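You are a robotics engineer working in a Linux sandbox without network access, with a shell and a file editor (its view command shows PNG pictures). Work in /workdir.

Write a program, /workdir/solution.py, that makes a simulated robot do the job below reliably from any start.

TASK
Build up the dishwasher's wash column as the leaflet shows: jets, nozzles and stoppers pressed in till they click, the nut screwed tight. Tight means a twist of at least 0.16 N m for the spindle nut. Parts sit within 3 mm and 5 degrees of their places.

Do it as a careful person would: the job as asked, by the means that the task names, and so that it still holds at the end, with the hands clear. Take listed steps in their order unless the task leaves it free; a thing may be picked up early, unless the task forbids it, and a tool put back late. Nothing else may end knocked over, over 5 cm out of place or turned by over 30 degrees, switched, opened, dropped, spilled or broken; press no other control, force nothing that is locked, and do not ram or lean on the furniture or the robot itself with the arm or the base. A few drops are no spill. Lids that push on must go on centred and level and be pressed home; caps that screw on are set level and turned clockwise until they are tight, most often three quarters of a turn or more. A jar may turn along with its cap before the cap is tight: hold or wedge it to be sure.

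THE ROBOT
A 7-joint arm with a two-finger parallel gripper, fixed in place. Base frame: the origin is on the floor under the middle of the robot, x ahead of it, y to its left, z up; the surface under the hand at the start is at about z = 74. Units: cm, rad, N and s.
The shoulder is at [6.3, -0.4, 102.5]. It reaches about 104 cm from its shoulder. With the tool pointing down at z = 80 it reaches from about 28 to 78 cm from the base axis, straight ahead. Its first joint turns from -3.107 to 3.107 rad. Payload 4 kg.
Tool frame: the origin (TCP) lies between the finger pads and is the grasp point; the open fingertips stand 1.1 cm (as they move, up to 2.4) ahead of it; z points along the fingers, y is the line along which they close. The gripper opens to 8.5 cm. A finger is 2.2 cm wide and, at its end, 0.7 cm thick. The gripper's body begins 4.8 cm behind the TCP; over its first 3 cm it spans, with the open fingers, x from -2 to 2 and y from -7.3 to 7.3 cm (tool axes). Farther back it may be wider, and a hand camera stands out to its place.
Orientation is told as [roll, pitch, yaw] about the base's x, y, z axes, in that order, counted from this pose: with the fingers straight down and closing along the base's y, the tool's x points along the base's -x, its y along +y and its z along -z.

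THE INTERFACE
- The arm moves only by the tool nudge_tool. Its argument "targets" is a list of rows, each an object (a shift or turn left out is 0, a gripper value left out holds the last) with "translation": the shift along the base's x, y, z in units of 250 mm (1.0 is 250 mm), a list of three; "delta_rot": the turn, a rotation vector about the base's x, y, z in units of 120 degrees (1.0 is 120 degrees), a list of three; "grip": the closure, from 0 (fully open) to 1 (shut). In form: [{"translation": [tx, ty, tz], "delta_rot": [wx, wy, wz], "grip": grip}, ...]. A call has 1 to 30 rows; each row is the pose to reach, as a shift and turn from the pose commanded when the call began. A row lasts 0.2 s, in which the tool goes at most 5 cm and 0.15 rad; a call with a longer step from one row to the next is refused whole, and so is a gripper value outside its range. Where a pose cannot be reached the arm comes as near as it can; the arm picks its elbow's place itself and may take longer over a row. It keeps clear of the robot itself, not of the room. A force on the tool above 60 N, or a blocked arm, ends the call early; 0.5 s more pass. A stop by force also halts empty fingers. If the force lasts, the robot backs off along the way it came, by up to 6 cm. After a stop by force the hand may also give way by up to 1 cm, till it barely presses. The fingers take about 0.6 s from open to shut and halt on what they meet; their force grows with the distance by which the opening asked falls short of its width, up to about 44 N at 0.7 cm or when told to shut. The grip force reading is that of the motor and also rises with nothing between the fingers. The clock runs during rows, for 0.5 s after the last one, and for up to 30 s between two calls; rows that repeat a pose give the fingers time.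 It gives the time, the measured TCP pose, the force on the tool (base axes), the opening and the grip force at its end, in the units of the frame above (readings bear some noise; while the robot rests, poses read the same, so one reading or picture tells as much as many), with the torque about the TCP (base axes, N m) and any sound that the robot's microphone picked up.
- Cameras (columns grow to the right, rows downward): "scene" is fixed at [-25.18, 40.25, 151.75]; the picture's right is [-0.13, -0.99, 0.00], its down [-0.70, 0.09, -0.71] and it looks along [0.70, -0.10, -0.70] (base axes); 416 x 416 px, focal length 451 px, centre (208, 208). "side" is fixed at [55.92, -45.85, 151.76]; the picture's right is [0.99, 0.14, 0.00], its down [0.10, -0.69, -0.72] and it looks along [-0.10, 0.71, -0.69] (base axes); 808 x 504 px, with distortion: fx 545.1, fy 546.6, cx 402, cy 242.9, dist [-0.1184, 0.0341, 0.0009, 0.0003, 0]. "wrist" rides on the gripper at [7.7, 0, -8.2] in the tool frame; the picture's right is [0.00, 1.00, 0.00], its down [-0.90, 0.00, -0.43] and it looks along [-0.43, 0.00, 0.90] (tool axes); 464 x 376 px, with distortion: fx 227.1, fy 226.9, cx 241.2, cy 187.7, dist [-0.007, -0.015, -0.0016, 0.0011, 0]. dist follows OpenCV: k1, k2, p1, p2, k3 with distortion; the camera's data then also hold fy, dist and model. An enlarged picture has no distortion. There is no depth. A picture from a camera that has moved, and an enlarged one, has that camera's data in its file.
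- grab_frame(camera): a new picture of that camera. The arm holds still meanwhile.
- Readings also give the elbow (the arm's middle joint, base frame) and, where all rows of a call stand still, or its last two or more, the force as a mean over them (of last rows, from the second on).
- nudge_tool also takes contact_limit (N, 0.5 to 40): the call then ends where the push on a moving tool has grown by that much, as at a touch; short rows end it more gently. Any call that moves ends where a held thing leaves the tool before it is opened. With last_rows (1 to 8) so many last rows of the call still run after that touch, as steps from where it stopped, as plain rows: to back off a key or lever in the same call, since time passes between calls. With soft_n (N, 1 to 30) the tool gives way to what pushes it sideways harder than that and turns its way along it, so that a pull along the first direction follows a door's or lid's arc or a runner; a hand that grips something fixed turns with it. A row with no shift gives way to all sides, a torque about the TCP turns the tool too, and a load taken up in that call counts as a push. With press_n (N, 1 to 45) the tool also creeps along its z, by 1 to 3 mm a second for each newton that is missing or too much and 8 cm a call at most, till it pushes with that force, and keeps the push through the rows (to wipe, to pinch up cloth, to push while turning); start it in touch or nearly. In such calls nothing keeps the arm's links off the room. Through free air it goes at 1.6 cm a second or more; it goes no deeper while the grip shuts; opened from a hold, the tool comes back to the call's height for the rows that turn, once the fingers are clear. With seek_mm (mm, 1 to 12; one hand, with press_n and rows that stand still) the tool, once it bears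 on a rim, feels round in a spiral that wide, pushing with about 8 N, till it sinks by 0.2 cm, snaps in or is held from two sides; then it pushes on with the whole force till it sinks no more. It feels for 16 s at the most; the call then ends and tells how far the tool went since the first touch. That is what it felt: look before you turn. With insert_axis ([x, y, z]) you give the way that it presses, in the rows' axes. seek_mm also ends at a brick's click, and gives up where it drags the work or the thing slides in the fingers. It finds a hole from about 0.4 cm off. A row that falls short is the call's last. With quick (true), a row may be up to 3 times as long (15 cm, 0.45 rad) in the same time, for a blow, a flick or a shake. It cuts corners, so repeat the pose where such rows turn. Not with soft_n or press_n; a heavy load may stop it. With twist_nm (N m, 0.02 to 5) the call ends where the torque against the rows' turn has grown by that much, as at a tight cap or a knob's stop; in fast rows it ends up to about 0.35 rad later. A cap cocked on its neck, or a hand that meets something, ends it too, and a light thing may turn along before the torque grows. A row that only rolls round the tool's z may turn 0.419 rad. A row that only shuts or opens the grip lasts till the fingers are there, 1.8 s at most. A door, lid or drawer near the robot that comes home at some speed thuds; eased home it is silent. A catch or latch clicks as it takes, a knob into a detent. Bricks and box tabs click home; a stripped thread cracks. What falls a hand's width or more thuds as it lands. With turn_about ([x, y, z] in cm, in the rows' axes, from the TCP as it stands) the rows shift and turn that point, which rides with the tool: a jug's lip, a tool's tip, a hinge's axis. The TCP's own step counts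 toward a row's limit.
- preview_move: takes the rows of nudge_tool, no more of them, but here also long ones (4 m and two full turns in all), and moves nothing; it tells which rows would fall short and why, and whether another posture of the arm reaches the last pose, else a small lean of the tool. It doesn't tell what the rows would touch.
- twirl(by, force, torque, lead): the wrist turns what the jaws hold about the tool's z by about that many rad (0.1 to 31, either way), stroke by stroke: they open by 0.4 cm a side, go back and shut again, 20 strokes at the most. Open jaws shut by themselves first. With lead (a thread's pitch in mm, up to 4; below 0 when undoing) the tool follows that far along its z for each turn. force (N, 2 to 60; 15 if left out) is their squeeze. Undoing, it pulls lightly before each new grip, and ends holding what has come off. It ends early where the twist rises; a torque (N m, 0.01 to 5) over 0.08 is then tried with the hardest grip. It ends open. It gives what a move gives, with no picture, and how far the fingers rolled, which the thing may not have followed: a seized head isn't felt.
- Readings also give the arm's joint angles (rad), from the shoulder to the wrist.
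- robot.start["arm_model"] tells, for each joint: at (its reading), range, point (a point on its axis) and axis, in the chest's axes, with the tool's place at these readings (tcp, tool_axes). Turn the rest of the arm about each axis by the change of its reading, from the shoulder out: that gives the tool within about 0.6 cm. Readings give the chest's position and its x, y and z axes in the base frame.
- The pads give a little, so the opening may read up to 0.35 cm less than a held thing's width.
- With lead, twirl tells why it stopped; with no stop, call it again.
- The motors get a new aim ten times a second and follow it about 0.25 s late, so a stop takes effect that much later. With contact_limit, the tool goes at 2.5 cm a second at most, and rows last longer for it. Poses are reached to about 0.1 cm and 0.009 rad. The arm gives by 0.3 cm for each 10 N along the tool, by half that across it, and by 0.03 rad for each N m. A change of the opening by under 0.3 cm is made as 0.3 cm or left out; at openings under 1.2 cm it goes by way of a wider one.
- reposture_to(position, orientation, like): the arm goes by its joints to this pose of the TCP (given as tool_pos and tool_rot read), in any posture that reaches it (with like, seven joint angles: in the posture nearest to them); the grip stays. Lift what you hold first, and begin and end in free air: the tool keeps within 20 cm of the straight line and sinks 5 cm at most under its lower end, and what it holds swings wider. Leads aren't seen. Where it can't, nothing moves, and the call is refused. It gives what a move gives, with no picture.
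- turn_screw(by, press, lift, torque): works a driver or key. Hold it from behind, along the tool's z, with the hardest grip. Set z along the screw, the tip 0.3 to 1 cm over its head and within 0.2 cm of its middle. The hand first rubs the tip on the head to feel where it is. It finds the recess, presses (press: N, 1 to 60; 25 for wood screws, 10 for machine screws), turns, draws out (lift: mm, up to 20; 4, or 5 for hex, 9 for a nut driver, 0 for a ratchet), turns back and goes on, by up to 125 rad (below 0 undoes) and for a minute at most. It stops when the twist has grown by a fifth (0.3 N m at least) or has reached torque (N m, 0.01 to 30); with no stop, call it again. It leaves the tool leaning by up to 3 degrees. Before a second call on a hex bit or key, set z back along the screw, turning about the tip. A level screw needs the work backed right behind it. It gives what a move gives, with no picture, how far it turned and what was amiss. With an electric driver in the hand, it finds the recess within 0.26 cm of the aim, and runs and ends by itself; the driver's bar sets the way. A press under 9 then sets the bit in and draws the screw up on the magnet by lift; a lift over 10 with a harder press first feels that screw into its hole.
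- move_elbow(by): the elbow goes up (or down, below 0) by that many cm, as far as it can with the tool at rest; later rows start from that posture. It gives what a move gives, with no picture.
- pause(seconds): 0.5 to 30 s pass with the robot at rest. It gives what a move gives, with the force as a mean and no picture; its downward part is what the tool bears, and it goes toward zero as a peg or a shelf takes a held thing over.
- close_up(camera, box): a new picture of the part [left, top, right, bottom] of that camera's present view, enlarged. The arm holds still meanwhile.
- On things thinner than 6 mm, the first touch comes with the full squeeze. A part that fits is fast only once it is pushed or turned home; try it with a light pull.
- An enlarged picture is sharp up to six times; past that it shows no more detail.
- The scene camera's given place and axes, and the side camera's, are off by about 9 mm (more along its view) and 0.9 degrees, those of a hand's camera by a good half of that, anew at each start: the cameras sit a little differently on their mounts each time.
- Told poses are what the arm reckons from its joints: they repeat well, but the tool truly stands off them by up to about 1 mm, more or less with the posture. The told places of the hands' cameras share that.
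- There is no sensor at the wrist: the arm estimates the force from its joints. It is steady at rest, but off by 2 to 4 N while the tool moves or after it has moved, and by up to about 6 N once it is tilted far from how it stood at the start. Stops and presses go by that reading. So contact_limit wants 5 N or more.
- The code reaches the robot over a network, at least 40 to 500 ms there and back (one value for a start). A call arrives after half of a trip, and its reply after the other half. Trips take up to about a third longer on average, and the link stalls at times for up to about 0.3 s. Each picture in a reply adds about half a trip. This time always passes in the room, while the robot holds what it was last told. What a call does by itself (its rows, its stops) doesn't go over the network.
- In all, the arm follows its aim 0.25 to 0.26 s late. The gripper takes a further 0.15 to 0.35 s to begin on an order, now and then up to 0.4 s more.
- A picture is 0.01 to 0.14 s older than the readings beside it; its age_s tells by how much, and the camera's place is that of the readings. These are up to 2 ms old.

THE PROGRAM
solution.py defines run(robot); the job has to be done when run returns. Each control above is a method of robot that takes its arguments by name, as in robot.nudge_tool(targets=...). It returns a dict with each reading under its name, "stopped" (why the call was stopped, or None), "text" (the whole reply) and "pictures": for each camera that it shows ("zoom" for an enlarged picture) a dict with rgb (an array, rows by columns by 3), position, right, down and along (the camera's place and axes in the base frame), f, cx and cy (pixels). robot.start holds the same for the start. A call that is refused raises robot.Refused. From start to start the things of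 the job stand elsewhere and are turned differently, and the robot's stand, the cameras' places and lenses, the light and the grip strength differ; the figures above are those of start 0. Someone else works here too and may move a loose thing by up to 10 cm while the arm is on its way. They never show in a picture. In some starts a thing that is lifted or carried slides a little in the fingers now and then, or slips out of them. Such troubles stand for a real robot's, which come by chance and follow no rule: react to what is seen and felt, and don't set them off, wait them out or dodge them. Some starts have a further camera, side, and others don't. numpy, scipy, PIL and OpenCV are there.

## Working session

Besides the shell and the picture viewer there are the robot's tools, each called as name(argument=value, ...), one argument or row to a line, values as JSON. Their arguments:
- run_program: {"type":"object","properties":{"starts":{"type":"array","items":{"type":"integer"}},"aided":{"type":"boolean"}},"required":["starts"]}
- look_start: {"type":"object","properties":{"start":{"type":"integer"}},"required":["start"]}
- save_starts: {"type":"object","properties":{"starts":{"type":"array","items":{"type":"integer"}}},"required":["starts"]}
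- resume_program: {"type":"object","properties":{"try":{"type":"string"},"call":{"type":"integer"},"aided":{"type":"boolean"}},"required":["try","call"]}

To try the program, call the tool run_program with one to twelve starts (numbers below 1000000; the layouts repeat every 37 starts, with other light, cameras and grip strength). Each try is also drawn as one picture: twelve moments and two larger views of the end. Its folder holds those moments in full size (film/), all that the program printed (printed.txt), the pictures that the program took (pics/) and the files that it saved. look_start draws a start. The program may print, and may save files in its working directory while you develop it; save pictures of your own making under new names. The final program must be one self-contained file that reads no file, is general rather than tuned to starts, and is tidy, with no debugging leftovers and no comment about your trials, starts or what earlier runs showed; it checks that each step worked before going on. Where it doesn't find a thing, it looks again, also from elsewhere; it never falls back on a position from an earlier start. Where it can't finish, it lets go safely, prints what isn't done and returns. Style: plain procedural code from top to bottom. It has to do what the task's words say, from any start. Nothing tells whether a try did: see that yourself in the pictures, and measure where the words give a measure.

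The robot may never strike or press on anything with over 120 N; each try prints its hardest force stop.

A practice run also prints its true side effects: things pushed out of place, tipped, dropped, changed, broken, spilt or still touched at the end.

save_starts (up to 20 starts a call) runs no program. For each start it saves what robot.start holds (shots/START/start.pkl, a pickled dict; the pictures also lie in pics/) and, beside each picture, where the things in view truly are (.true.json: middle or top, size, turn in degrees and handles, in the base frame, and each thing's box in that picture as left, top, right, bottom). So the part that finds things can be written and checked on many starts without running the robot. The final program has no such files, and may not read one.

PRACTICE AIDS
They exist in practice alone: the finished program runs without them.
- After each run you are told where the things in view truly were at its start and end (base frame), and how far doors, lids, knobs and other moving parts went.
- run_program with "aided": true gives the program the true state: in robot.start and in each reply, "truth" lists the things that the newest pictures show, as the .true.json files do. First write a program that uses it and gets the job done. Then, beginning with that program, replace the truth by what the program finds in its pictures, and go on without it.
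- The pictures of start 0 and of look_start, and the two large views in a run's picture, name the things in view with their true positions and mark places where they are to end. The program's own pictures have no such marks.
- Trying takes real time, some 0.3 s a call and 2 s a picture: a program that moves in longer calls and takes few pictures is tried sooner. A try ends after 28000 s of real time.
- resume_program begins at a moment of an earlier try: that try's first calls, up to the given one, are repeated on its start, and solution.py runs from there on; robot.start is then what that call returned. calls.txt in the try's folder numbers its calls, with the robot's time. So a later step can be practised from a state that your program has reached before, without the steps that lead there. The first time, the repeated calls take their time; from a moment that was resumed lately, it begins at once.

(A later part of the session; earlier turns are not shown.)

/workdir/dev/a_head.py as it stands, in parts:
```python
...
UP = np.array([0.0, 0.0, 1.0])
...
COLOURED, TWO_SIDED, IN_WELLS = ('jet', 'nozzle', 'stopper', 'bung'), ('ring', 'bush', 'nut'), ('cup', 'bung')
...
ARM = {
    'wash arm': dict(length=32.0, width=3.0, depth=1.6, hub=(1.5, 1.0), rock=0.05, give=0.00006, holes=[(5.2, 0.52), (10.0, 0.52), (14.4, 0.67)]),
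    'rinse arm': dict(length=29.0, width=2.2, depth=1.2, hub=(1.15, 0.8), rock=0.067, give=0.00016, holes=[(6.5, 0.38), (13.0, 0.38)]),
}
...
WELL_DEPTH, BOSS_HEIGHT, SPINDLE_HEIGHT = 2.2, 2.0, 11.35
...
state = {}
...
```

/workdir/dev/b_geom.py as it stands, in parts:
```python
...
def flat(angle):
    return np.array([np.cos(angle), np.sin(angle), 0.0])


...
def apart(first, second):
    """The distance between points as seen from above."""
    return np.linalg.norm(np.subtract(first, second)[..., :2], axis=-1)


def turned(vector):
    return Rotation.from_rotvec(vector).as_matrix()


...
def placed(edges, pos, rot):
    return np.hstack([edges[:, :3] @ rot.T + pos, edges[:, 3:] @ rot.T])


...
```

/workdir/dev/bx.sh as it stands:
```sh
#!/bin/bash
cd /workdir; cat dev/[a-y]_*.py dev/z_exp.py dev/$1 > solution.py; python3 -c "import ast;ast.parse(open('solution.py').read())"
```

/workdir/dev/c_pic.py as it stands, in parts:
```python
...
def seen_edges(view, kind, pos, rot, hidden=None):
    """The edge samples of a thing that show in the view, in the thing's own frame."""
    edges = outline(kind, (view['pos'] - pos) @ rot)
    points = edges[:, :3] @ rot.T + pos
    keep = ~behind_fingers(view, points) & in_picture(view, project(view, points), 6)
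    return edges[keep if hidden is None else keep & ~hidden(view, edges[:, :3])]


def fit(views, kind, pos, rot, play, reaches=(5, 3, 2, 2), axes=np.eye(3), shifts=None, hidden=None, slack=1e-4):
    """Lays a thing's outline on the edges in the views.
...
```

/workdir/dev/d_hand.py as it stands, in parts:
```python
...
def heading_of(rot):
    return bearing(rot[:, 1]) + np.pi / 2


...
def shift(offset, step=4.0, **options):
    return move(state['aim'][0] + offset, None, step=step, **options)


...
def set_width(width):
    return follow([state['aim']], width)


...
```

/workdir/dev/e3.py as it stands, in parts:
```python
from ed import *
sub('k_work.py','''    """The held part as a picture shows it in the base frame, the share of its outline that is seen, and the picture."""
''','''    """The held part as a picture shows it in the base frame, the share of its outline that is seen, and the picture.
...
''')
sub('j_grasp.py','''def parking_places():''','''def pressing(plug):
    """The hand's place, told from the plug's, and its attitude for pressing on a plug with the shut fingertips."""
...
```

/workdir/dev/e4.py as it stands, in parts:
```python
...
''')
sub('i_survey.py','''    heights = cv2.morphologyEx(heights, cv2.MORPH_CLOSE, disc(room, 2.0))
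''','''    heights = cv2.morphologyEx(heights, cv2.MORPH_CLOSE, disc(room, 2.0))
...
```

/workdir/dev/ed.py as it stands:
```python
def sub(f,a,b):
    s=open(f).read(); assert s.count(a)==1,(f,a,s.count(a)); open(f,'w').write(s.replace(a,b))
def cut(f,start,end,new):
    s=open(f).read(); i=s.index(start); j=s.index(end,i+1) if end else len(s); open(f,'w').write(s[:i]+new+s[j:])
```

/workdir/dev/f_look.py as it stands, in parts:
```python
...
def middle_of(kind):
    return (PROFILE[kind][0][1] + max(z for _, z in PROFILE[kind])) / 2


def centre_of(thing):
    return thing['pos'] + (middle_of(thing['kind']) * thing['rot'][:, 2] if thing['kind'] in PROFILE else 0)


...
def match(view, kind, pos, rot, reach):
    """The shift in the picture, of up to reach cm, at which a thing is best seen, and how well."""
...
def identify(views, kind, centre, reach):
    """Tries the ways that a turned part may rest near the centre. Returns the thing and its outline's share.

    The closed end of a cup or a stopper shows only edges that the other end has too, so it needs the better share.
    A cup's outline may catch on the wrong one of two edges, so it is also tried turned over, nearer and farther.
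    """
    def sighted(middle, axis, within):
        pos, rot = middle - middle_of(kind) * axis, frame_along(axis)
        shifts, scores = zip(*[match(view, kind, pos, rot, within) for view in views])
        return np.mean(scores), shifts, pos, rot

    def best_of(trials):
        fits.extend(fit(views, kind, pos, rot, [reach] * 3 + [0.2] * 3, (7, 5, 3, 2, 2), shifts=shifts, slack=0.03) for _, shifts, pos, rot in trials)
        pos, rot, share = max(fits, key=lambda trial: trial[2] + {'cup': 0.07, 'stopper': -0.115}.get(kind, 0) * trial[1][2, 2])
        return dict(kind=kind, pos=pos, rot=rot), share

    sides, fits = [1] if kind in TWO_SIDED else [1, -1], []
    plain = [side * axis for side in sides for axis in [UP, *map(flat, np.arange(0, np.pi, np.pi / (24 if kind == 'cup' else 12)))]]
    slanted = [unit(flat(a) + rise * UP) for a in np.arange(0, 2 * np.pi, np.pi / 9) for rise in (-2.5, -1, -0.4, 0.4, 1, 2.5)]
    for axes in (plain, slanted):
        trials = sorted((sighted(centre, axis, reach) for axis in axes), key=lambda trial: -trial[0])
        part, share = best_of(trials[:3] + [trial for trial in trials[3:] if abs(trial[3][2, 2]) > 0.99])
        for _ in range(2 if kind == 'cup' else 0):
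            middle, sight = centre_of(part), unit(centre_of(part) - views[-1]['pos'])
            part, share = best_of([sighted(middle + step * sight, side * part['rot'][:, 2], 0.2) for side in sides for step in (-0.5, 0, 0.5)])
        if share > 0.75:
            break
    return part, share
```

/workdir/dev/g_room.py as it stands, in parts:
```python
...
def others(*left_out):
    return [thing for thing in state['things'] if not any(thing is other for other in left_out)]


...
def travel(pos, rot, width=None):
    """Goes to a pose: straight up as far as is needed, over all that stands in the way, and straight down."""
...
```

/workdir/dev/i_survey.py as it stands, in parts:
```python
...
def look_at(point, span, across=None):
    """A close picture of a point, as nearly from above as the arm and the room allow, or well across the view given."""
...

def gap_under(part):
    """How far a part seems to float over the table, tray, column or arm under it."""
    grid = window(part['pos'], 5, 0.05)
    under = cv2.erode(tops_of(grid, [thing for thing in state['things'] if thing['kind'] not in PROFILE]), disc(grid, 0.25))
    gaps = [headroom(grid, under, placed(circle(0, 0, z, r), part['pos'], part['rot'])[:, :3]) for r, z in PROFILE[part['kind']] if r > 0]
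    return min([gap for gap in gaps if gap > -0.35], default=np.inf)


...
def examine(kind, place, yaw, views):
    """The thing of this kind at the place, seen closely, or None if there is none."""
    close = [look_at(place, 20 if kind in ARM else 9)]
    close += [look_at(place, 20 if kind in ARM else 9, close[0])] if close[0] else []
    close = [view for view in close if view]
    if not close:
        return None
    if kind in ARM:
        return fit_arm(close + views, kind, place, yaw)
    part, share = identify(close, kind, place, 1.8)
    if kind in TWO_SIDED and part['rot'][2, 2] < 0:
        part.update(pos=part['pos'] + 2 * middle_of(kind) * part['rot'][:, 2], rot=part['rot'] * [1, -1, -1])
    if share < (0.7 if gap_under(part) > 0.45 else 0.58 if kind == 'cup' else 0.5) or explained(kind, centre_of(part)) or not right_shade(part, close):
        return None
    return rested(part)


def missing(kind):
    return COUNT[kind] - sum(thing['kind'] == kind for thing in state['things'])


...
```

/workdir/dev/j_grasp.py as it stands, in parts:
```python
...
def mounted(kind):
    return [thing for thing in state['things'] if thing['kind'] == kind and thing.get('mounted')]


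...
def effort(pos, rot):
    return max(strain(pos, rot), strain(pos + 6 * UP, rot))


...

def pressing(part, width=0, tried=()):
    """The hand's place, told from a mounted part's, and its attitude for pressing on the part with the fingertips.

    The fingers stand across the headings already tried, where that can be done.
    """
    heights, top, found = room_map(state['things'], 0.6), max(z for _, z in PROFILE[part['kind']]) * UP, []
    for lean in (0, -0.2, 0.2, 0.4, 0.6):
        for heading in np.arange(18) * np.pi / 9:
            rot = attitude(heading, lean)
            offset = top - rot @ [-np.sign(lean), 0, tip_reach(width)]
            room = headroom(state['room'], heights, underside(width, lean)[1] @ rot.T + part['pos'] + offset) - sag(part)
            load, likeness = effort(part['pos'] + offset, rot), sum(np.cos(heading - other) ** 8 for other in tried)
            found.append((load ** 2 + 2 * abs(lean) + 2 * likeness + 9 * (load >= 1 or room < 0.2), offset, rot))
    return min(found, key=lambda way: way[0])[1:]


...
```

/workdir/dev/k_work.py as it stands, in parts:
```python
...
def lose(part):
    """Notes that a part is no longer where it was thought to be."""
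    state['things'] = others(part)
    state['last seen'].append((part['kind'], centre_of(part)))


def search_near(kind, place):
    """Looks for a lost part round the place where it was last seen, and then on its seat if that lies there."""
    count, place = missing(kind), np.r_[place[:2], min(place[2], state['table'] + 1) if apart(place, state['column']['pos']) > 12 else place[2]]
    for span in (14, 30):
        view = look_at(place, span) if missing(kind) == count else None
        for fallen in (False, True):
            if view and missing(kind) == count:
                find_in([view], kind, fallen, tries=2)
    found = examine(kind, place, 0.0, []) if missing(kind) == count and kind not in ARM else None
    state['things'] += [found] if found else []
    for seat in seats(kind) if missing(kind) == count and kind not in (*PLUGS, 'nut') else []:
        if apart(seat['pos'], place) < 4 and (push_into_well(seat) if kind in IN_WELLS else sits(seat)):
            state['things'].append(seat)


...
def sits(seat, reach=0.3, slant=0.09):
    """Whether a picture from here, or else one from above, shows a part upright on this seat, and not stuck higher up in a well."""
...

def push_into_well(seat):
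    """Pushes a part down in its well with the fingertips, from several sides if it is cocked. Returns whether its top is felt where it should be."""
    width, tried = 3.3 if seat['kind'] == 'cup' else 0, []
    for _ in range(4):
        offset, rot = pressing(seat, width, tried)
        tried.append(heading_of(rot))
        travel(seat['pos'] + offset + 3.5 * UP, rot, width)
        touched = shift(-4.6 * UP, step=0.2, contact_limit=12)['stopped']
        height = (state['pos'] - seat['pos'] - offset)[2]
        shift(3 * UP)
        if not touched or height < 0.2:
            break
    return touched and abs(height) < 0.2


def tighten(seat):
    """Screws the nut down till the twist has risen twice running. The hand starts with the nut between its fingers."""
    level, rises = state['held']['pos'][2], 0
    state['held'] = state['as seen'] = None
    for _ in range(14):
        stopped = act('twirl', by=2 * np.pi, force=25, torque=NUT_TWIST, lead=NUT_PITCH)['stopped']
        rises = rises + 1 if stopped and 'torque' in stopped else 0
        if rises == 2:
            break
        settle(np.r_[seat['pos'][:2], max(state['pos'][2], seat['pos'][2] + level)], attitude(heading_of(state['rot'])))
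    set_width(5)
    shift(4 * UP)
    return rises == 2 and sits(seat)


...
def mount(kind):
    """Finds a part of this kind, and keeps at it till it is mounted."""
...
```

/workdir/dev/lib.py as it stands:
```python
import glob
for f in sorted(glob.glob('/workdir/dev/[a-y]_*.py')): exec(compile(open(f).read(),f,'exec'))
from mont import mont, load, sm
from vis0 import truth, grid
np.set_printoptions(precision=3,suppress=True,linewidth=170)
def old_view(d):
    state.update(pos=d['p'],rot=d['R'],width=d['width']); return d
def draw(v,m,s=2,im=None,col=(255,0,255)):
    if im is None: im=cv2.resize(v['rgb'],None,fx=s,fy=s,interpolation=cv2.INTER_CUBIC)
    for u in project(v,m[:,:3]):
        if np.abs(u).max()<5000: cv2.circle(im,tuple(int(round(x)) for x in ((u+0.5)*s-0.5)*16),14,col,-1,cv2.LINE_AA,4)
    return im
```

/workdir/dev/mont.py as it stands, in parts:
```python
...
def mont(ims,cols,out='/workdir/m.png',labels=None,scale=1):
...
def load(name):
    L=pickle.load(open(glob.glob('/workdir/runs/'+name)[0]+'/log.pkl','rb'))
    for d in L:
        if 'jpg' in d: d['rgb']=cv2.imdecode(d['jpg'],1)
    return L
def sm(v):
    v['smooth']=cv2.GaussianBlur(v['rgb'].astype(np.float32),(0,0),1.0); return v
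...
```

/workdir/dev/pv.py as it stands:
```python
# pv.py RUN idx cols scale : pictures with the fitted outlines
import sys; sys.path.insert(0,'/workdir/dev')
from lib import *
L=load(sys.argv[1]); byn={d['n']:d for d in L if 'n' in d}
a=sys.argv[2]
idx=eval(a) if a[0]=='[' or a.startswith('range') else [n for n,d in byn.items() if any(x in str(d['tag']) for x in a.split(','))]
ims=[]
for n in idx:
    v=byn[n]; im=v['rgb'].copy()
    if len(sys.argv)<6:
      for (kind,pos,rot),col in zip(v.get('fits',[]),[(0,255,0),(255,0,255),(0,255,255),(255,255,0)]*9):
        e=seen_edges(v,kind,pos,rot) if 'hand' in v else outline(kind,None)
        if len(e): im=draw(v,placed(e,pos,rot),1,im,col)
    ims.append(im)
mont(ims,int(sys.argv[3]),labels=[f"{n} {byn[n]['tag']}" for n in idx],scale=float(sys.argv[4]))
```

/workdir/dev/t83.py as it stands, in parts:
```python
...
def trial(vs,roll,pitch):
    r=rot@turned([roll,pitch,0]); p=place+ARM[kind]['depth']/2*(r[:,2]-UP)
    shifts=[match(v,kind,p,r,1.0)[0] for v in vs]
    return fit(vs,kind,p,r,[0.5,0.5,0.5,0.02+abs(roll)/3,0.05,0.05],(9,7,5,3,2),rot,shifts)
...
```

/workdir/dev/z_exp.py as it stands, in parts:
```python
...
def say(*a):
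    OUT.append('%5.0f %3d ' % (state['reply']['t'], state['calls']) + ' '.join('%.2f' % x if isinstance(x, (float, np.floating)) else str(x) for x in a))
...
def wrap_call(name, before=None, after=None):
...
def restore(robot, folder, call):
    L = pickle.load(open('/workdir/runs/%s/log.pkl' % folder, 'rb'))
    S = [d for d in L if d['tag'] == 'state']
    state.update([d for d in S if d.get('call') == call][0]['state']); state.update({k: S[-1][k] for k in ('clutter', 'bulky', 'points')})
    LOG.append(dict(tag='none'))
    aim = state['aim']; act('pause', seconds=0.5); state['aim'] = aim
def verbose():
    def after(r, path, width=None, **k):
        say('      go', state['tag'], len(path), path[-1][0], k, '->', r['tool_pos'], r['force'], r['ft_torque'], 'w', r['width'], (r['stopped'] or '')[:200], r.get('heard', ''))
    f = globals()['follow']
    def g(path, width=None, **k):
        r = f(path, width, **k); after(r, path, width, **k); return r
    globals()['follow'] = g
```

View /workdir/m.png

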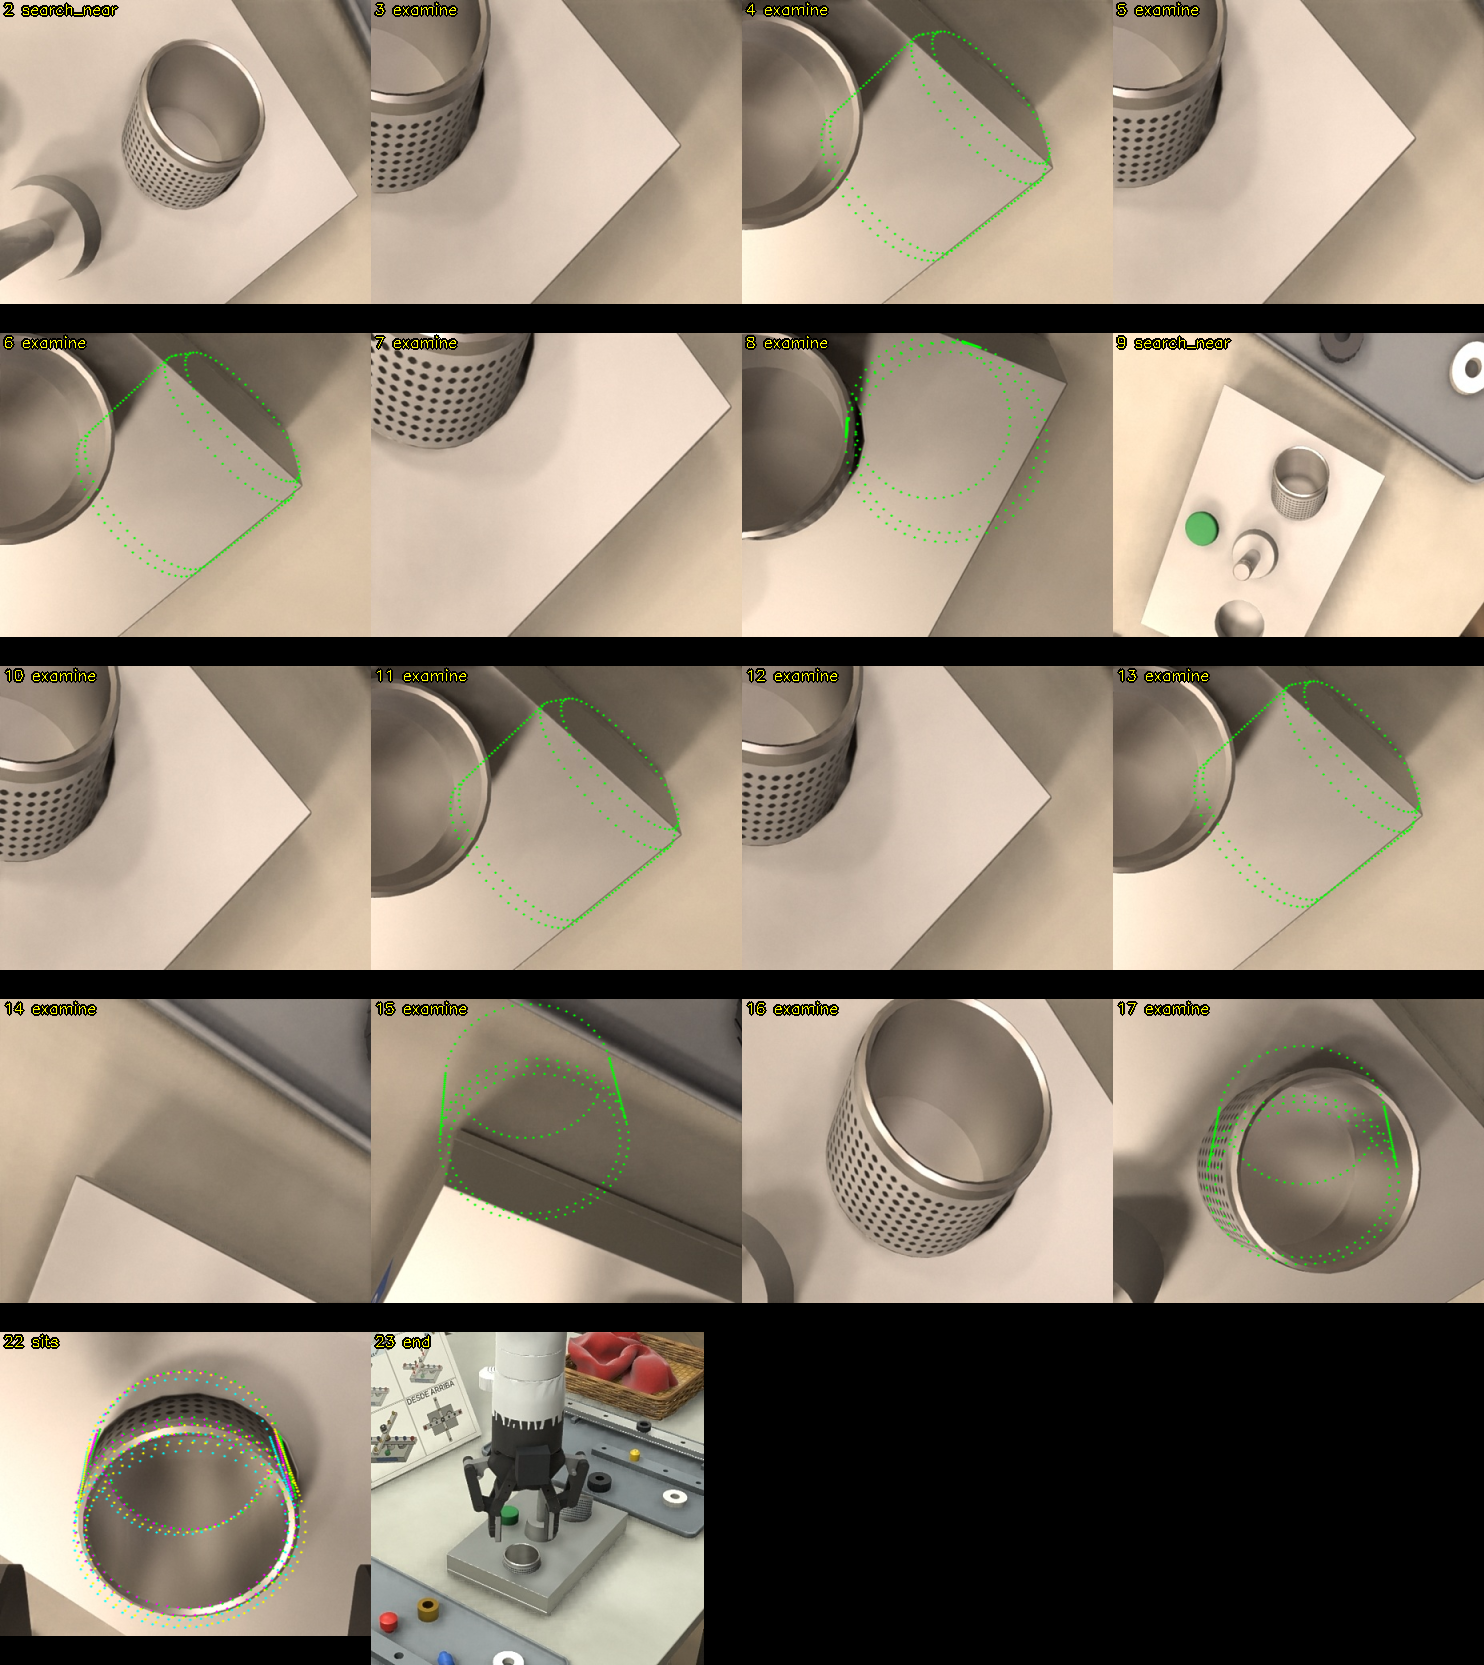

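```bash
cd /workdir/dev; cat > e1.py <<'E'
from ed import *
cut('k_work.py',"def push_into_well(seat):","def tighten",'''def square_up(seat):
    """Squeezes a cup in its well from two sides, so that it comes upright and drops in if it is cocked."""
    tried = []
    for _ in range(2):
        offset, rot = pressing(seat, 6.6, tried)
        tried.append(heading_of(rot))
        travel(seat['pos'] + offset + 3 * UP, rot, 6.6)
        if not shift(-3.2 * UP, step=0.3, contact_limit=7)['stopped']:
            set_width(3.3)
            set_width(6.6)
        shift(3 * UP)


def push_into_well(seat):
    """Pushes a part down in its well with the fingertips. Returns whether its top is felt where it should be."""
    width = 3.3 if seat['kind'] == 'cup' else 0
    if width:
        square_up(seat)
    offset, rot = pressing(seat, width)
    travel(seat['pos'] + offset + 3.5 * UP, rot, width)
    touched = shift(-4.6 * UP, step=0.2, contact_limit=12)['stopped']
    home = touched and abs((state['pos'] - seat['pos'] - offset)[2]) < 0.2 and state['width'] > width - 0.25
    shift(3 * UP)
    return home


''')
E
python3 e1.py; cat > p19.py <<'E'
def experiment(robot):
    restore(state['robot'], '046_start62', 228)
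    seat = mounted('cup')[0]
    state['things'] = others(seat)
    verbose()
    push_into_well(seat)
    sits(seat)
E
./bx.sh p19.py
```

```text
(no output)
```

resume_program(
  try="046_start62",
  call=228,
)

```text
start 62: the program ran to its end; ended at 437 s after 23 calls; force stops 0; side effects: none; picture: runs/052_start62/film.png
truly, at the start (base frame, cm): wash column middle [45.4, -23.3, 81.1], turned 93.0 degrees; filter cup middle [63.2, -4.3, 76.1], turned 33.0 degrees; filter cup middle [59.5, -41.5, 76.1], turned -90.0 degrees; drain bung middle [58.3, -50.9, 76.2], turned 179.0 degrees; slip ring middle [36.5, -4.5, 74.8], turned -90.0 degrees; slip ring middle [37.1, -43.3, 74.8], turned -127.0 degrees; spacer bush middle [48.4, -5.5, 75.2], turned 13.0 degrees; wash arm middle [52.4, 7.4, 76.5], turned 179.0 degrees; rinse arm middle [48.5, -55.0, 76.2], turned 0.0 degrees; wash jet middle [38.8, 14.3, 74.8], turned 160.0 degrees; wash jet middle [41.8, -0.6, 75.2], turned 54.0 degrees; wash jet middle [53.6, 10.7, 75.2], turned -86.0 degrees; wash jet middle [45.9, 20.5, 74.8], turned 154.0 degrees; arm stopper middle [50.2, -1.0, 75.4], turned 162.0 degrees; arm stopper middle [54.8, 20.3, 75.0], turned -114.0 degrees; rinse nozzle middle [32.7, -48.9, 75.1], turned 81.0 degrees
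truly, at the end (base frame, cm): wash column middle [45.4, -23.3, 81.1], turned 93.0 degrees; filter cup middle [44.5, -29.7, 77.4], turned -117.0 degrees; filter cup middle [59.5, -41.5, 76.1], turned -90.0 degrees; drain bung middle [50.1, -23.0, 76.6], turned 74.0 degrees; slip ring middle [36.5, -4.5, 74.8], turned -90.0 degrees; slip ring middle [37.1, -43.3, 74.8], turned -127.0 degrees; spacer bush middle [48.4, -5.5, 75.2], turned 13.0 degrees; wash arm middle [52.4, 7.4, 76.5], turned 179.0 degrees; rinse arm middle [48.5, -55.0, 76.2], turned 0.0 degrees; wash jet middle [38.8, 14.3, 74.8], turned 160.0 degrees; wash jet middle [41.8, -0.6, 75.2], turned 54.0 degrees; wash jet middle [53.6, 10.7, 75.2], turned -86.0 degrees; wash jet middle [45.9, 20.5, 74.8], turned 154.0 degrees; arm stopper middle [50.2, -1.0, 75.4], turned 162.0 degrees; arm stopper middle [54.8, 20.3, 75.0], turned -114.0 degrees; rinse nozzle middle [32.7, -48.9, 75.1], turned 107.0 degrees
```

```bash
cd /workdir/dev; cut -c1-220 ../runs/052_start62/out.txt
```

```text
  394 229    pressing [-6.2  1.2 -2.2] lean 0 head 58 load 0.00
  396 230       go push_into_well 4 [ 44.62 -29.46  90.97] {} -> [44.52, -29.51, 90.92] [0.7, -1.1, -0.5] [-0.26, 0.26, 0.18] w 6.63  
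  400 231       go push_into_well 5 [ 44.62 -29.46  82.95] {'contact_limit': 12} -> [44.58, -29.48, 82.9] [0.5, -1.2, 1.9] [0.18, 0.09, 0.15] w 6.63  
  404 232       go push_into_well 11 [ 44.62 -29.46  79.75] {'contact_limit': 7} -> [44.6, -29.49, 79.73] [-0.8, -3.1, 2.1] [0.36, -0.12, 0.2] w 6.63  
  405 233       go push_into_well 1 [ 44.62 -29.46  79.75] {} -> [44.69, -29.76, 80.08] [-0.1, -3.8, 6.5] [0.03, 0.01, -0.09] w 4.39  
  408 234       go push_into_well 1 [ 44.73 -29.71  80.08] {} -> [44.71, -29.76, 80.17] [1.2, -1.4, -0.5] [0.2, 0.32, -0.15] w 6.63  
  409 235       go push_into_well 1 [ 44.73 -29.71  83.08] {} -> [44.62, -29.48, 82.82] [0.0, -1.9, 1.5] [0.17, 0.04, 0.18] w 6.63  
  409 235    pressing [-6.2  1.2 -2.2] lean -11 head -22 load 0.00
  410 236       go push_into_well 3 [ 44.66 -29.43  91.6 ] {} -> [44.52, -29.47, 91.56] [-0.9, -0.4, -0.1] [-0.15, 0.01, 0.04] w 6.63  
  413 237       go push_into_well 11 [ 44.94 -28.91  83.11] {} -> [44.77, -29.03, 82.98] [-1.3, -2.0, 1.6] [-0.06, -0.21, 0.24] w 6.63  
  418 239       go push_into_well 11 [ 44.89 -28.95  79.82] {'contact_limit': 7} -> [44.83, -29.01, 79.79] [0.4, -1.5, 0.6] [-0.09, 0.16, 0.27] w 6.63  
  420 240       go push_into_well 1 [ 44.89 -28.95  79.82] {} -> [44.3, -28.86, 80.01] [-10.2, 2.4, 7.4] [0.11, 0.36, 0.09] w 3.09  
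  422 241       go push_into_well 1 [ 44.34 -28.81  80.01] {} -> [44.18, -28.81, 80.06] [-0.6, -2.9, 1.8] [0.29, 0.19, 0.18] w 6.63  
  424 242       go push_into_well 1 [ 44.22 -28.76  83.06] {} -> [44.83, -28.94, 82.87] [-0.9, -2.7, 0.5] [0.06, -0.03, 0.15] w 6.63  
  424 242    pressing [-6.2  1.2 -2.2] lean 0 head -22 load 0.00
  425 243       go push_into_well 2 [ 44.62 -29.46  84.01] {} -> [44.55, -29.58, 83.95] [-1.1, -1.6, -0.8] [0.07, -0.18, 0.14] w 3.23  
  431 245    .push_into_well 12 p [44.55, -29.5, 80.86] F [-0.9, -0.8, 3.2] w 3.26 0.60 stop stopped in row 20: the force on the tool changed b 
  431 245       go push_into_well 23 [ 44.66 -29.47  79.38] {'contact_limit': 12} -> [44.55, -29.5, 80.86] [-0.9, -0.8, 3.2] [0.16, 0.03, 0.2] w 3.26 stopped in row 20: the force on the tool changed by as much as was ask
  432 246       go push_into_well 1 [ 44.59 -29.45  83.86] {} -> [44.59, -29.53, 83.89] [-1.1, -2.1, -1.4] [0.29, -0.03, 0.08] w 3.23  
  432 246    pushed False [ 0.01 -0.02  9.07]
  432 247     fit sits cup share 0.30 d [ 0.01 -0.01  0.06] turn [ 0. -1.  0.] #1
  432 247     fit sits cup share 0.24 d [ 0.08 -0.05 -0.07] turn [4. 3. 0.] #1
  432 247     fit sits cup share 0.27 d [-0.03 -0.02  0.14] turn [ 1.  0. -0.] #1
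  432 247     fit sits cup share 0.34 d [ 0.16 -0.14 -0.12] turn [2. 1. 0.] #1
  435 248       go sits 4 [ 46.75 -22.08  89.32] {} -> [46.77, -22.05, 89.33] [-1.0, -2.5, 0.9] [0.2, -0.26, 0.21] w 8.47  
  435 249     fit sits cup share 0.41 d [ 0.01 -0.   -0.01] turn [-0.  1.  0.] #2
  435 249     fit sits cup share 0.35 d [ 0.06 -0.02  0.29] turn [ 1.  4. -0.] #2
  435 249     fit sits cup share 0.37 d [-0.    0.   -0.27] turn [ 0. -0. -0.] #2
  435 249     fit sits cup share 0.45 d [ 0.04 -0.01  0.02] turn [ 1.  3. -0.] #2
  435 249    sits False
  435 249 DONE
```

```bash
cd /workdir/dev; python3 pv.py 052_start62 "[1,2,3]" 3 1.0 x
```

```text
(no output)
```

View /workdir/m.png

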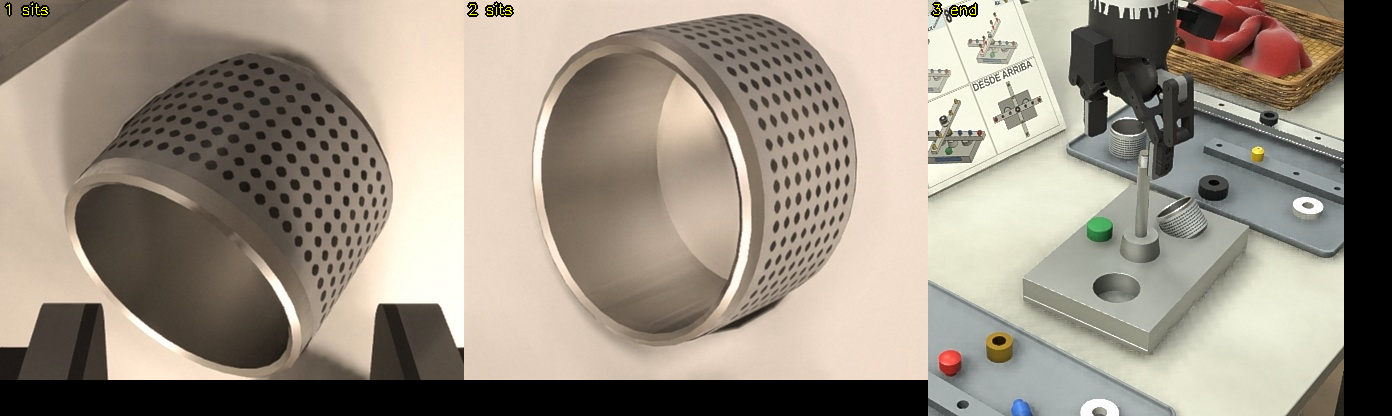

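```bash
cd /workdir/dev; cat > t87.py <<'E'
from lib import *
import time
L=load('046_start62'); S=[d for d in L if d['tag']=='state']; state.update(S[2]['state'])
ims=[]
for run,idx in (('051_start62',[16,17]),('052_start62',[1,2])):
    M={d['n']:d for d in load(run) if 'n' in d}
    close=[sm(M[n]) for n in idx]
    for z in (76.5,77.0,77.5,78.0):
        t=time.time(); p,s=identify(close,'cup',np.array([44.62,-29.46,z]),1.8); print(run,z,centre_of(p),p['rot'][:,2],round(s,2),gap_under(p),'%.1f'%(time.time()-t))
        if z==77.5:
            for v in close: ims.append(draw(v,placed(seen_edges(v,'cup',p['pos'],p['rot']),p['pos'],p['rot']),1,v['rgb'].copy(),(0,255,0)))
mont(ims,4)
E
python3 t87.py
```

```text
051_start62 76.5 [ 44.897 -30.086  77.397] [ 0.029 -0.053  0.998] 0.47 1.6448256154623238 3.5
051_start62 77.0 [ 45.05  -30.208  77.666] [ 0.026 -0.056  0.998] 0.46 1.9116866054073682 3.3
051_start62 77.5 [ 44.77  -29.993  77.334] [ 0.005 -0.083  0.997] 0.44 1.53052883368548 3.4
051_start62 78.0 [ 44.625 -29.804  77.325] [ 0.276 -0.269  0.923] 0.49 0.769060081346268 3.4
052_start62 76.5 [ 44.807 -29.363  74.762] [ 0.097 -0.022  0.995] 0.36 inf 3.2
052_start62 77.0 [ 44.542 -29.581  77.448] [0.632 0.024 0.774] 0.6 0.1549211758567992 3.4
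052_start62 77.5 [ 44.549 -29.582  77.625] [0.688 0.045 0.724] 0.46 0.13790310152992902 3.3
052_start62 78.0 [ 44.643 -29.572  77.219] [ 0.421 -0.014  0.907] 0.47 0.5642632574515147 3.1
```

View /workdir/m.png

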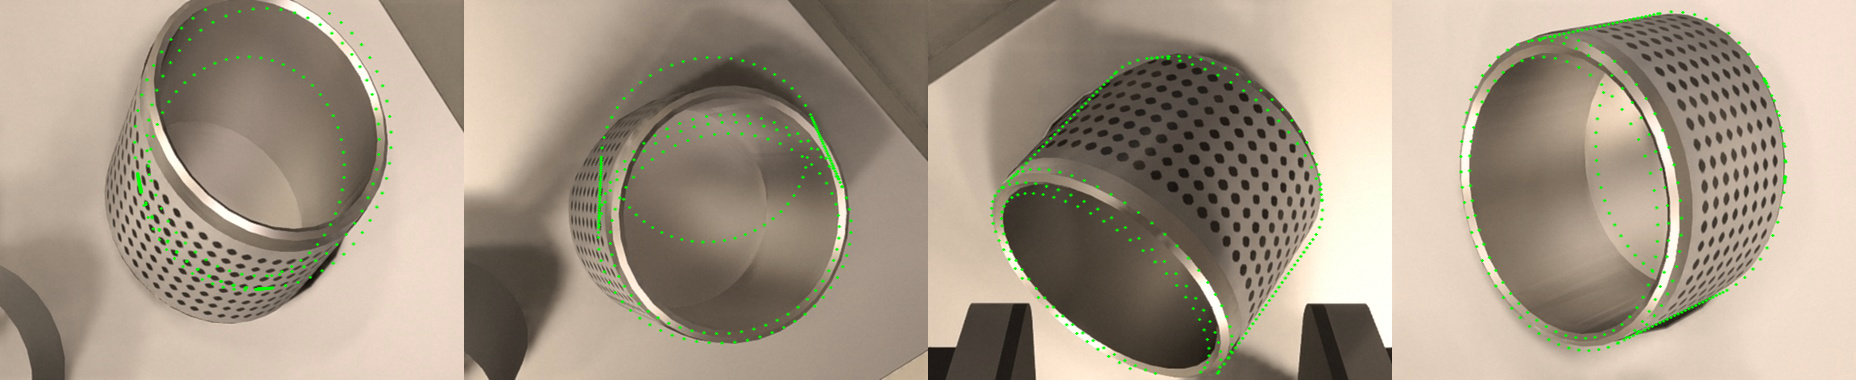

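```bash
cd /workdir/dev; cat > t87.py <<'E'
from lib import *
import time
L=load('046_start62'); S=[d for d in L if d['tag']=='state']; state.update(S[2]['state'])
seat=mounted('cup')[0]
def cocked(views, seat, n=6):
    middle, trials = seat['pos'] + (WELL_DEPTH + 0.45) * UP, []
    for tilt in np.radians(np.arange(12, 56, 7)):
        for angle in np.arange(24) * np.pi / 12:
            rot = turned(tilt * flat(angle))
            pos = middle - middle_of('cup') * rot[:, 2]
            shifts, scores = zip(*[match(view, 'cup', pos, rot, 0.5) for view in views])
            trials.append((np.mean(scores), shifts, pos, rot))
    fits = [fit(views, 'cup', pos, rot, [0.4] * 3 + [0.1] * 3, (7, 5, 3, 2, 2), shifts=shifts, slack=0.03)
            for _, shifts, pos, rot in sorted(trials, key=lambda trial: -trial[0])[:n]]
    return fits
ims=[]
for run,idx in (('051_start62',[16,17]),('052_start62',[1,2])):
    M={d['n']:d for d in load(run) if 'n' in d}
    close=[sm(M[n]) for n in idx]
    t=time.time(); fits=cocked(close,seat,12); print(time.time()-t)
    for p,r,s in fits: print(run,p+1.7*r[:,2],r[:,2],round(s,2))
    p,r,s=max(fits,key=lambda f:f[2])
    for v in close: ims.append(draw(v,placed(seen_edges(v,'cup',p,r),p,r),1,v['rgb'].copy(),(0,255,0)))
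mont(ims,4)
E
python3 t87.py
```

```text
2.06685733795166
051_start62 [ 44.723 -29.562  77.576] [ 0.178 -0.58   0.795] 0.52
051_start62 [ 44.801 -29.61   77.622] [ 0.172 -0.546  0.82 ] 0.63
051_start62 [ 44.582 -29.694  77.445] [ 0.27  -0.455  0.848] 0.4
051_start62 [ 44.622 -29.74   77.249] [ 0.223 -0.376  0.899] 0.49
051_start62 [ 44.62  -29.575  77.668] [ 0.3   -0.543  0.784] 0.44
051_start62 [ 44.58  -29.722  77.813] [ 0.431 -0.438  0.789] 0.41
051_start62 [ 44.671 -29.878  77.454] [ 0.293 -0.298  0.908] 0.45
051_start62 [ 44.587 -29.718  77.173] [ 0.121 -0.393  0.911] 0.36
051_start62 [ 44.544 -29.706  76.979] [ 0.095 -0.306  0.947] 0.34
051_start62 [ 44.561 -29.825  77.511] [ 0.23  -0.216  0.949] 0.42
051_start62 [ 44.606 -29.814  77.23 ] [ 0.169 -0.288  0.942] 0.46
051_start62 [ 44.644 -29.764  77.666] [ 0.369 -0.386  0.845] 0.37
1.8733584880828857
052_start62 [ 44.527 -29.619  77.517] [0.632 0.038 0.774] 0.61
052_start62 [ 44.561 -29.555  77.254] [0.547 0.    0.837] 0.43
052_start62 [ 44.565 -29.606  77.557] [0.724 0.006 0.69 ] 0.38
052_start62 [ 44.59  -29.433  77.036] [ 0.536 -0.131  0.834] 0.39
052_start62 [ 44.579 -29.554  77.025] [ 0.455 -0.003  0.89 ] 0.43
052_start62 [ 44.639 -29.418  77.043] [ 0.433 -0.1    0.896] 0.35
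052_start62 [ 44.564 -29.487  77.088] [ 0.618 -0.152  0.771] 0.34
052_start62 [ 44.665 -29.359  76.668] [ 0.409 -0.202  0.89 ] 0.34
052_start62 [ 44.561 -29.658  77.274] [0.612 0.155 0.775] 0.36
052_start62 [ 44.615 -29.403  76.758] [ 0.333 -0.084  0.939] 0.41
052_start62 [ 44.791 -29.374  76.55 ] [ 0.187 -0.105  0.977] 0.36
052_start62 [ 44.608 -29.754  77.234] [0.53  0.14  0.836] 0.37
```

View /workdir/m.png

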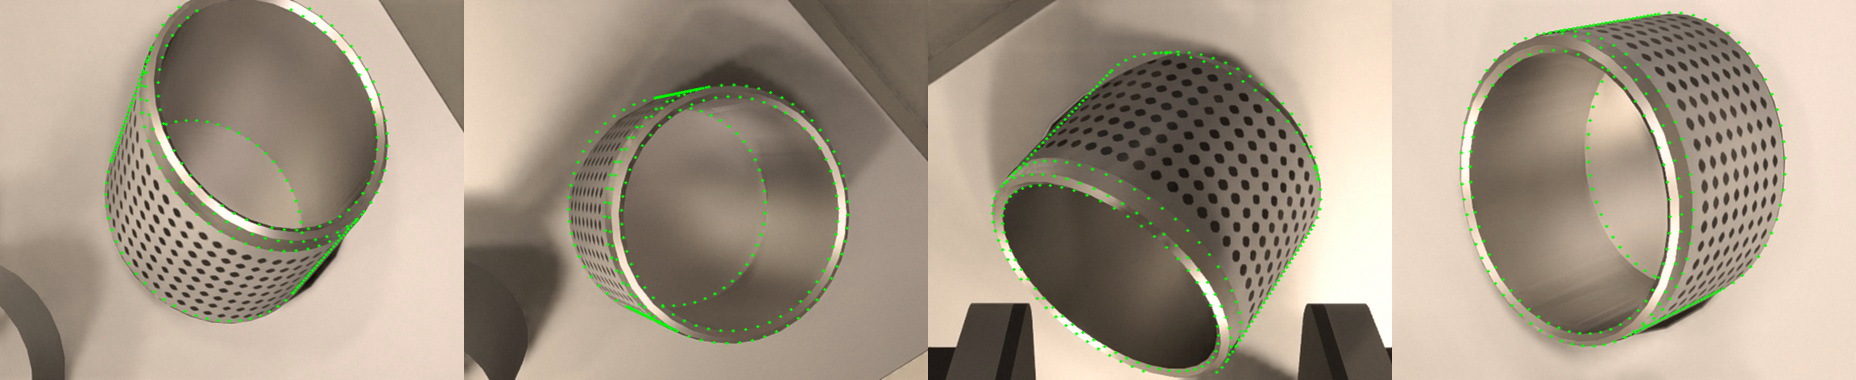

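```bash
cd /workdir/dev; cat > e1.py <<'E'
from ed import *
cut('k_work.py',"def square_up(seat):","def push_into_well","")
sub('k_work.py',"""    if width:
        square_up(seat)
""","")
cut('j_grasp.py',"def pressing(part, width=0, tried=()):","    heights, top, found",'''def pressing(part, width=0):
    """The hand's place, told from a mounted part's, and its attitude for pressing on the part with the fingertips."""
''')
sub('j_grasp.py',"load, likeness = effort(part['pos'] + offset, rot), sum(np.cos(heading - other) ** 8 for other in tried)","load = effort(part['pos'] + offset, rot)")
sub('j_grasp.py'," + 2 * likeness","")
sub('f_look.py',"for rise in (-2.5, -1, -0.4, 0.4, 1, 2.5)]","for rise in (-2.5, -1, -0.4, 0.4, 1, 1.4, 2.5)]")
sub('k_work.py',"""        if apart(seat['pos'], place) < 4 and (push_into_well(seat) if kind in IN_WELLS else sits(seat)):
            state['things'].append(seat)
""","""        if apart(seat['pos'], place) < 4:
            cocked = kind == 'cup' and examine(kind, centre_of(seat) + UP, 0.0, [])
            if cocked or (push_into_well(seat) if kind in IN_WELLS else sits(seat)):
                state['things'].append(cocked or seat)
""")
E
python3 e1.py; cat > t87.py <<'E'
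from lib import *
import time
L=load('046_start62'); S=[d for d in L if d['tag']=='state']; state.update(S[2]['state'])
ims=[]
for run,idx in (('051_start62',[16,17]),('052_start62',[1,2])):
    M={d['n']:d for d in load(run) if 'n' in d}
    close=[sm(M[n]) for n in idx]
    for z in (77.2,77.4,77.5,77.6,77.8):
        t=time.time(); p,s=identify(close,'cup',np.array([44.62,-29.46,z]),1.8); print(run,z,centre_of(p),p['rot'][:,2],round(s,2),gap_under(p),'%.1f'%(time.time()-t))
E
python3 t87.py
```

```text
051_start62 77.2 [ 44.832 -29.995  77.678] [ 0.052 -0.074  0.996] 0.49 1.857704160650968 3.5
051_start62 77.4 [ 44.665 -29.632  77.549] [ 0.254 -0.491  0.833] 0.59 0.5127443793857367 3.6
051_start62 77.5 [ 44.63 -29.62  77.5 ] [ 0.257 -0.487  0.835] 0.56 0.4679070565212555 3.5
051_start62 77.6 [ 44.83  -30.067  77.479] [ 0.019 -0.042  0.999] 0.44 1.7584338078396229 3.4
051_start62 77.8 [ 44.765 -29.601  77.636] [ 0.181 -0.547  0.817] 0.66 0.5215001883152723 3.5
052_start62 77.2 [ 44.532 -29.617  77.501] [0.634 0.035 0.772] 0.6 0.197694722136589 3.7
052_start62 77.4 [ 44.544 -29.581  77.439] [0.632 0.024 0.775] 0.62 0.14673313388153986 3.7
052_start62 77.5 [ 44.533 -29.62   77.503] [0.635 0.036 0.772] 0.59 0.19612474820102932 3.6
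052_start62 77.6 [ 44.531 -29.616  77.505] [0.635 0.039 0.772] 0.59 0.19957898152971154 3.8
052_start62 77.8 [ 44.549 -29.589  77.609] [0.69  0.034 0.723] 0.46 0.11587042392970659 3.6
```

```bash
cd /workdir/dev; cat > e1.py <<'E'
from ed import *
sub('f_look.py',"for rise in (-2.5, -1, -0.4, 0.4, 1, 1.4, 2.5)]","for rise in (-2.5, -1, -0.4, 0.4, 1, 2.5)]")
sub('k_work.py',"examine(kind, centre_of(seat) + UP, 0.0, [])","cocked_cup(seat)")
sub('i_survey.py',"""    close = [look_at(place, 20 if kind in ARM else 9)]
    close += [look_at(place, 20 if kind in ARM else 9, close[0])] if close[0] else []
    close = [view for view in close if view]
""","""    close = close_views(place, 20 if kind in ARM else 9)
""")
sub('i_survey.py',"def gap_under(part):",'''def close_views(point, span):
    """Close pictures of a point from two sides, as far as they can be had."""
    first = look_at(point, span)
    return [view for view in (first, first and look_at(point, span, first)) if view]


def gap_under(part):''')
sub('i_survey.py',"def missing(kind):",'''def cocked_cup(seat):
    """The cup that is jammed at a slant over this seat, or None."""
    middle, trials = centre_of(seat) + UP, []
    views = close_views(middle, 9)
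    if not views:
        return None
    for rot in (turned(tilt * flat(angle)) for tilt in np.radians(np.arange(20, 56, 5)) for angle in np.arange(36) * np.pi / 18):
        pos = middle - middle_of('cup') * rot[:, 2]
        shifts, scores = zip(*[match(view, 'cup', pos, rot, 0.5) for view in views])
        trials.append((np.mean(scores), shifts, pos, rot))
    pos, rot, share = max((fit(views, 'cup', pos, rot, [0.4] * 3 + [0.1] * 3, (7, 5, 3, 2, 2), shifts=shifts, slack=0.03)
                           for _, shifts, pos, rot in sorted(trials, key=lambda trial: -trial[0])[:12]), key=lambda trial: trial[2])
    return dict(kind='cup', pos=pos, rot=rot) if share > 0.5 and rot[2, 2] < 0.96 else None


def missing(kind):''')
E
python3 e1.py; cat > p19.py <<'E'
def experiment(robot):
    restore(state['robot'], '046_start62', 228)
    wrap_call('cocked_cup', after=lambda r, s: say('cocked', r and (centre_of(r), r['rot'][:, 2])))
    lose(mounted('cup')[0])
    mount('cup')
E
./bx.sh p19.py
```

```text
(no output)
```

resume_program(
  try="046_start62",
  call=228,
)

```text
start 62: the program ran to its end; ended at 507 s after 63 calls; force stops 0; side effects: none; picture: runs/053_start62/film.png
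truly, at the start (base frame, cm): wash column middle [45.4, -23.3, 81.1], turned 93.0 degrees; filter cup middle [63.2, -4.3, 76.1], turned 33.0 degrees; filter cup middle [59.5, -41.5, 76.1], turned -90.0 degrees; drain bung middle [58.3, -50.9, 76.2], turned 179.0 degrees; slip ring middle [36.5, -4.5, 74.8], turned -90.0 degrees; slip ring middle [37.1, -43.3, 74.8], turned -127.0 degrees; spacer bush middle [48.4, -5.5, 75.2], turned 13.0 degrees; wash arm middle [52.4, 7.4, 76.5], turned 179.0 degrees; rinse arm middle [48.5, -55.0, 76.2], turned 0.0 degrees; wash jet middle [38.8, 14.3, 74.8], turned 160.0 degrees; wash jet middle [41.8, -0.6, 75.2], turned 54.0 degrees; wash jet middle [53.6, 10.7, 75.2], turned -86.0 degrees; wash jet middle [45.9, 20.5, 74.8], turned 154.0 degrees; arm stopper middle [50.2, -1.0, 75.4], turned 162.0 degrees; arm stopper middle [54.8, 20.3, 75.0], turned -114.0 degrees; rinse nozzle middle [32.7, -48.9, 75.1], turned 81.0 degrees
truly, at the end (base frame, cm): wash column middle [45.4, -23.3, 81.1], turned 93.0 degrees; filter cup middle [44.7, -29.6, 77.5], turned -138.0 degrees; filter cup middle [43.8, -17.1, 76.5], turned -78.0 degrees; drain bung middle [50.1, -23.0, 76.6], turned 74.0 degrees; slip ring middle [36.5, -4.5, 74.8], turned -90.0 degrees; slip ring middle [37.1, -43.3, 74.8], turned -127.0 degrees; spacer bush middle [48.4, -5.5, 75.2], turned 13.0 degrees; wash arm middle [52.4, 7.4, 76.5], turned 179.0 degrees; rinse arm middle [48.5, -55.0, 76.2], turned 0.0 degrees; wash jet middle [38.8, 14.3, 74.8], turned 160.0 degrees; wash jet middle [41.8, -0.6, 75.2], turned 54.0 degrees; wash jet middle [53.6, 10.7, 75.2], turned -86.0 degrees; wash jet middle [45.9, 20.5, 74.8], turned 154.0 degrees; arm stopper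 middle [50.2, -1.0, 75.4], turned 162.0 degrees; arm stopper middle [54.8, 20.3, 75.0], turned -114.0 degrees; rinse nozzle middle [32.7, -48.9, 75.1], turned 107.0 degrees
```

```bash
cd /workdir/dev; cut -c1-220 ../runs/053_start62/out.txt
```

```text
  394 229 MOUNT cup
  394 229   > search_near
  400 235   identify cup [ 40.86 -31.4   76.02] share 0.30 [ 41.14 -31.88  76.48] [ 0.06 -1.    0.02] #4
  409 239   identify cup [ 40.66 -31.4   76.47] share 0.30 [ 41.13 -31.94  76.36] [-0.05  1.    0.01] #6
  417 243   identify cup [ 40.46 -29.6   76.47] share 0.28 [ 40.93 -30.74  75.55] [ 0.05 -0.31  0.95] #8
  430 249   identify cup [ 40.86 -31.4   76.02] share 0.31 [ 41.15 -31.96  76.47] [-0.06  1.    0.01] #11
  439 253   identify cup [ 40.66 -31.2   76.47] share 0.30 [ 41.17 -31.99  76.54] [-0.06  1.   -0.05] #13
  448 257   identify cup [ 41.86 -35.2   76.47] share 0.27 [ 41.37 -35.2   73.44] [-0.01 -0.99 -0.17] #15
  456 261   identify cup [ 44.62 -29.46  76.52] share 0.41 [ 44.59 -29.92  77.15] [ 0.04 -0.08  1.  ] #17
  464 265 cocked (array([ 44.78, -29.59,  77.64]), array([ 0.18, -0.55,  0.82]))
  464 265   > search
  464 265   plan cup seat [ 59.53 -41.44  76.13] tilt 0 lean 0 -0 head -22 w 4.30 5.70 cost 0.15 0.17 short 0.16 
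  471 267     fit refit_loose cup share 0.66 d [ 0.03 -0.06  0.08] turn [-0. -0. -0.] #20
  486 277     held d [0.03 0.   0.03] y -0.00 -0 [0.51, 0.52] #21
  489 278    taken w 4.22 held [0.05 0.   4.23] lean -0 [0.55, 0.51, 0.52] #21
  489 278   seat [ 6.2  1.2 -2.2] lean -0 head -22 short 0.17
  495 282     held d [ 0.02  0.   -0.02] y -0.01 -0 [0.6, 0.6] #22
  501 285    .feel_in 7 p [43.83, -17.11, 79.27] F [-2.2, -0.3, 2.0] w 4.22 32.50 stop stopped in row 3: the force on the tool changed by 
  501 285    fed h 0.22 sag 0.00 
  505 289     fit sits cup share 0.58 d [ 0.   -0.07  0.15] turn [-1.  1. -0.] #23
  505 289     fit sits cup share 0.56 d [ 0.   -0.06  0.14] turn [-1.  1. -0.] #23
  505 289     fit sits cup share 0.35 d [ 0.04  0.05 -0.71] turn [-2. -2. -0.] #23
  505 289     fit sits cup share 0.44 d [ 0.18 -0.15 -0.42] turn [-1. -1.  0.] #23
  505 289    sits True
  505 289 DONE
```

```bash
cd /workdir/dev; cat > p19.py <<'E'
def experiment(robot):
    restore(state['robot'], '046_start62', 228)
    wrap_call('cocked_cup', after=lambda r, s: say('cocked', r and (centre_of(r), r['rot'][:, 2])))
    seat = mounted('cup')[0]
    state['things'] = others(seat)
    state['things'].append(cocked_cup(seat))
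    mount('cup')
    mount('cup')
E
./bx.sh p19.py
```

```text
(no output)
```

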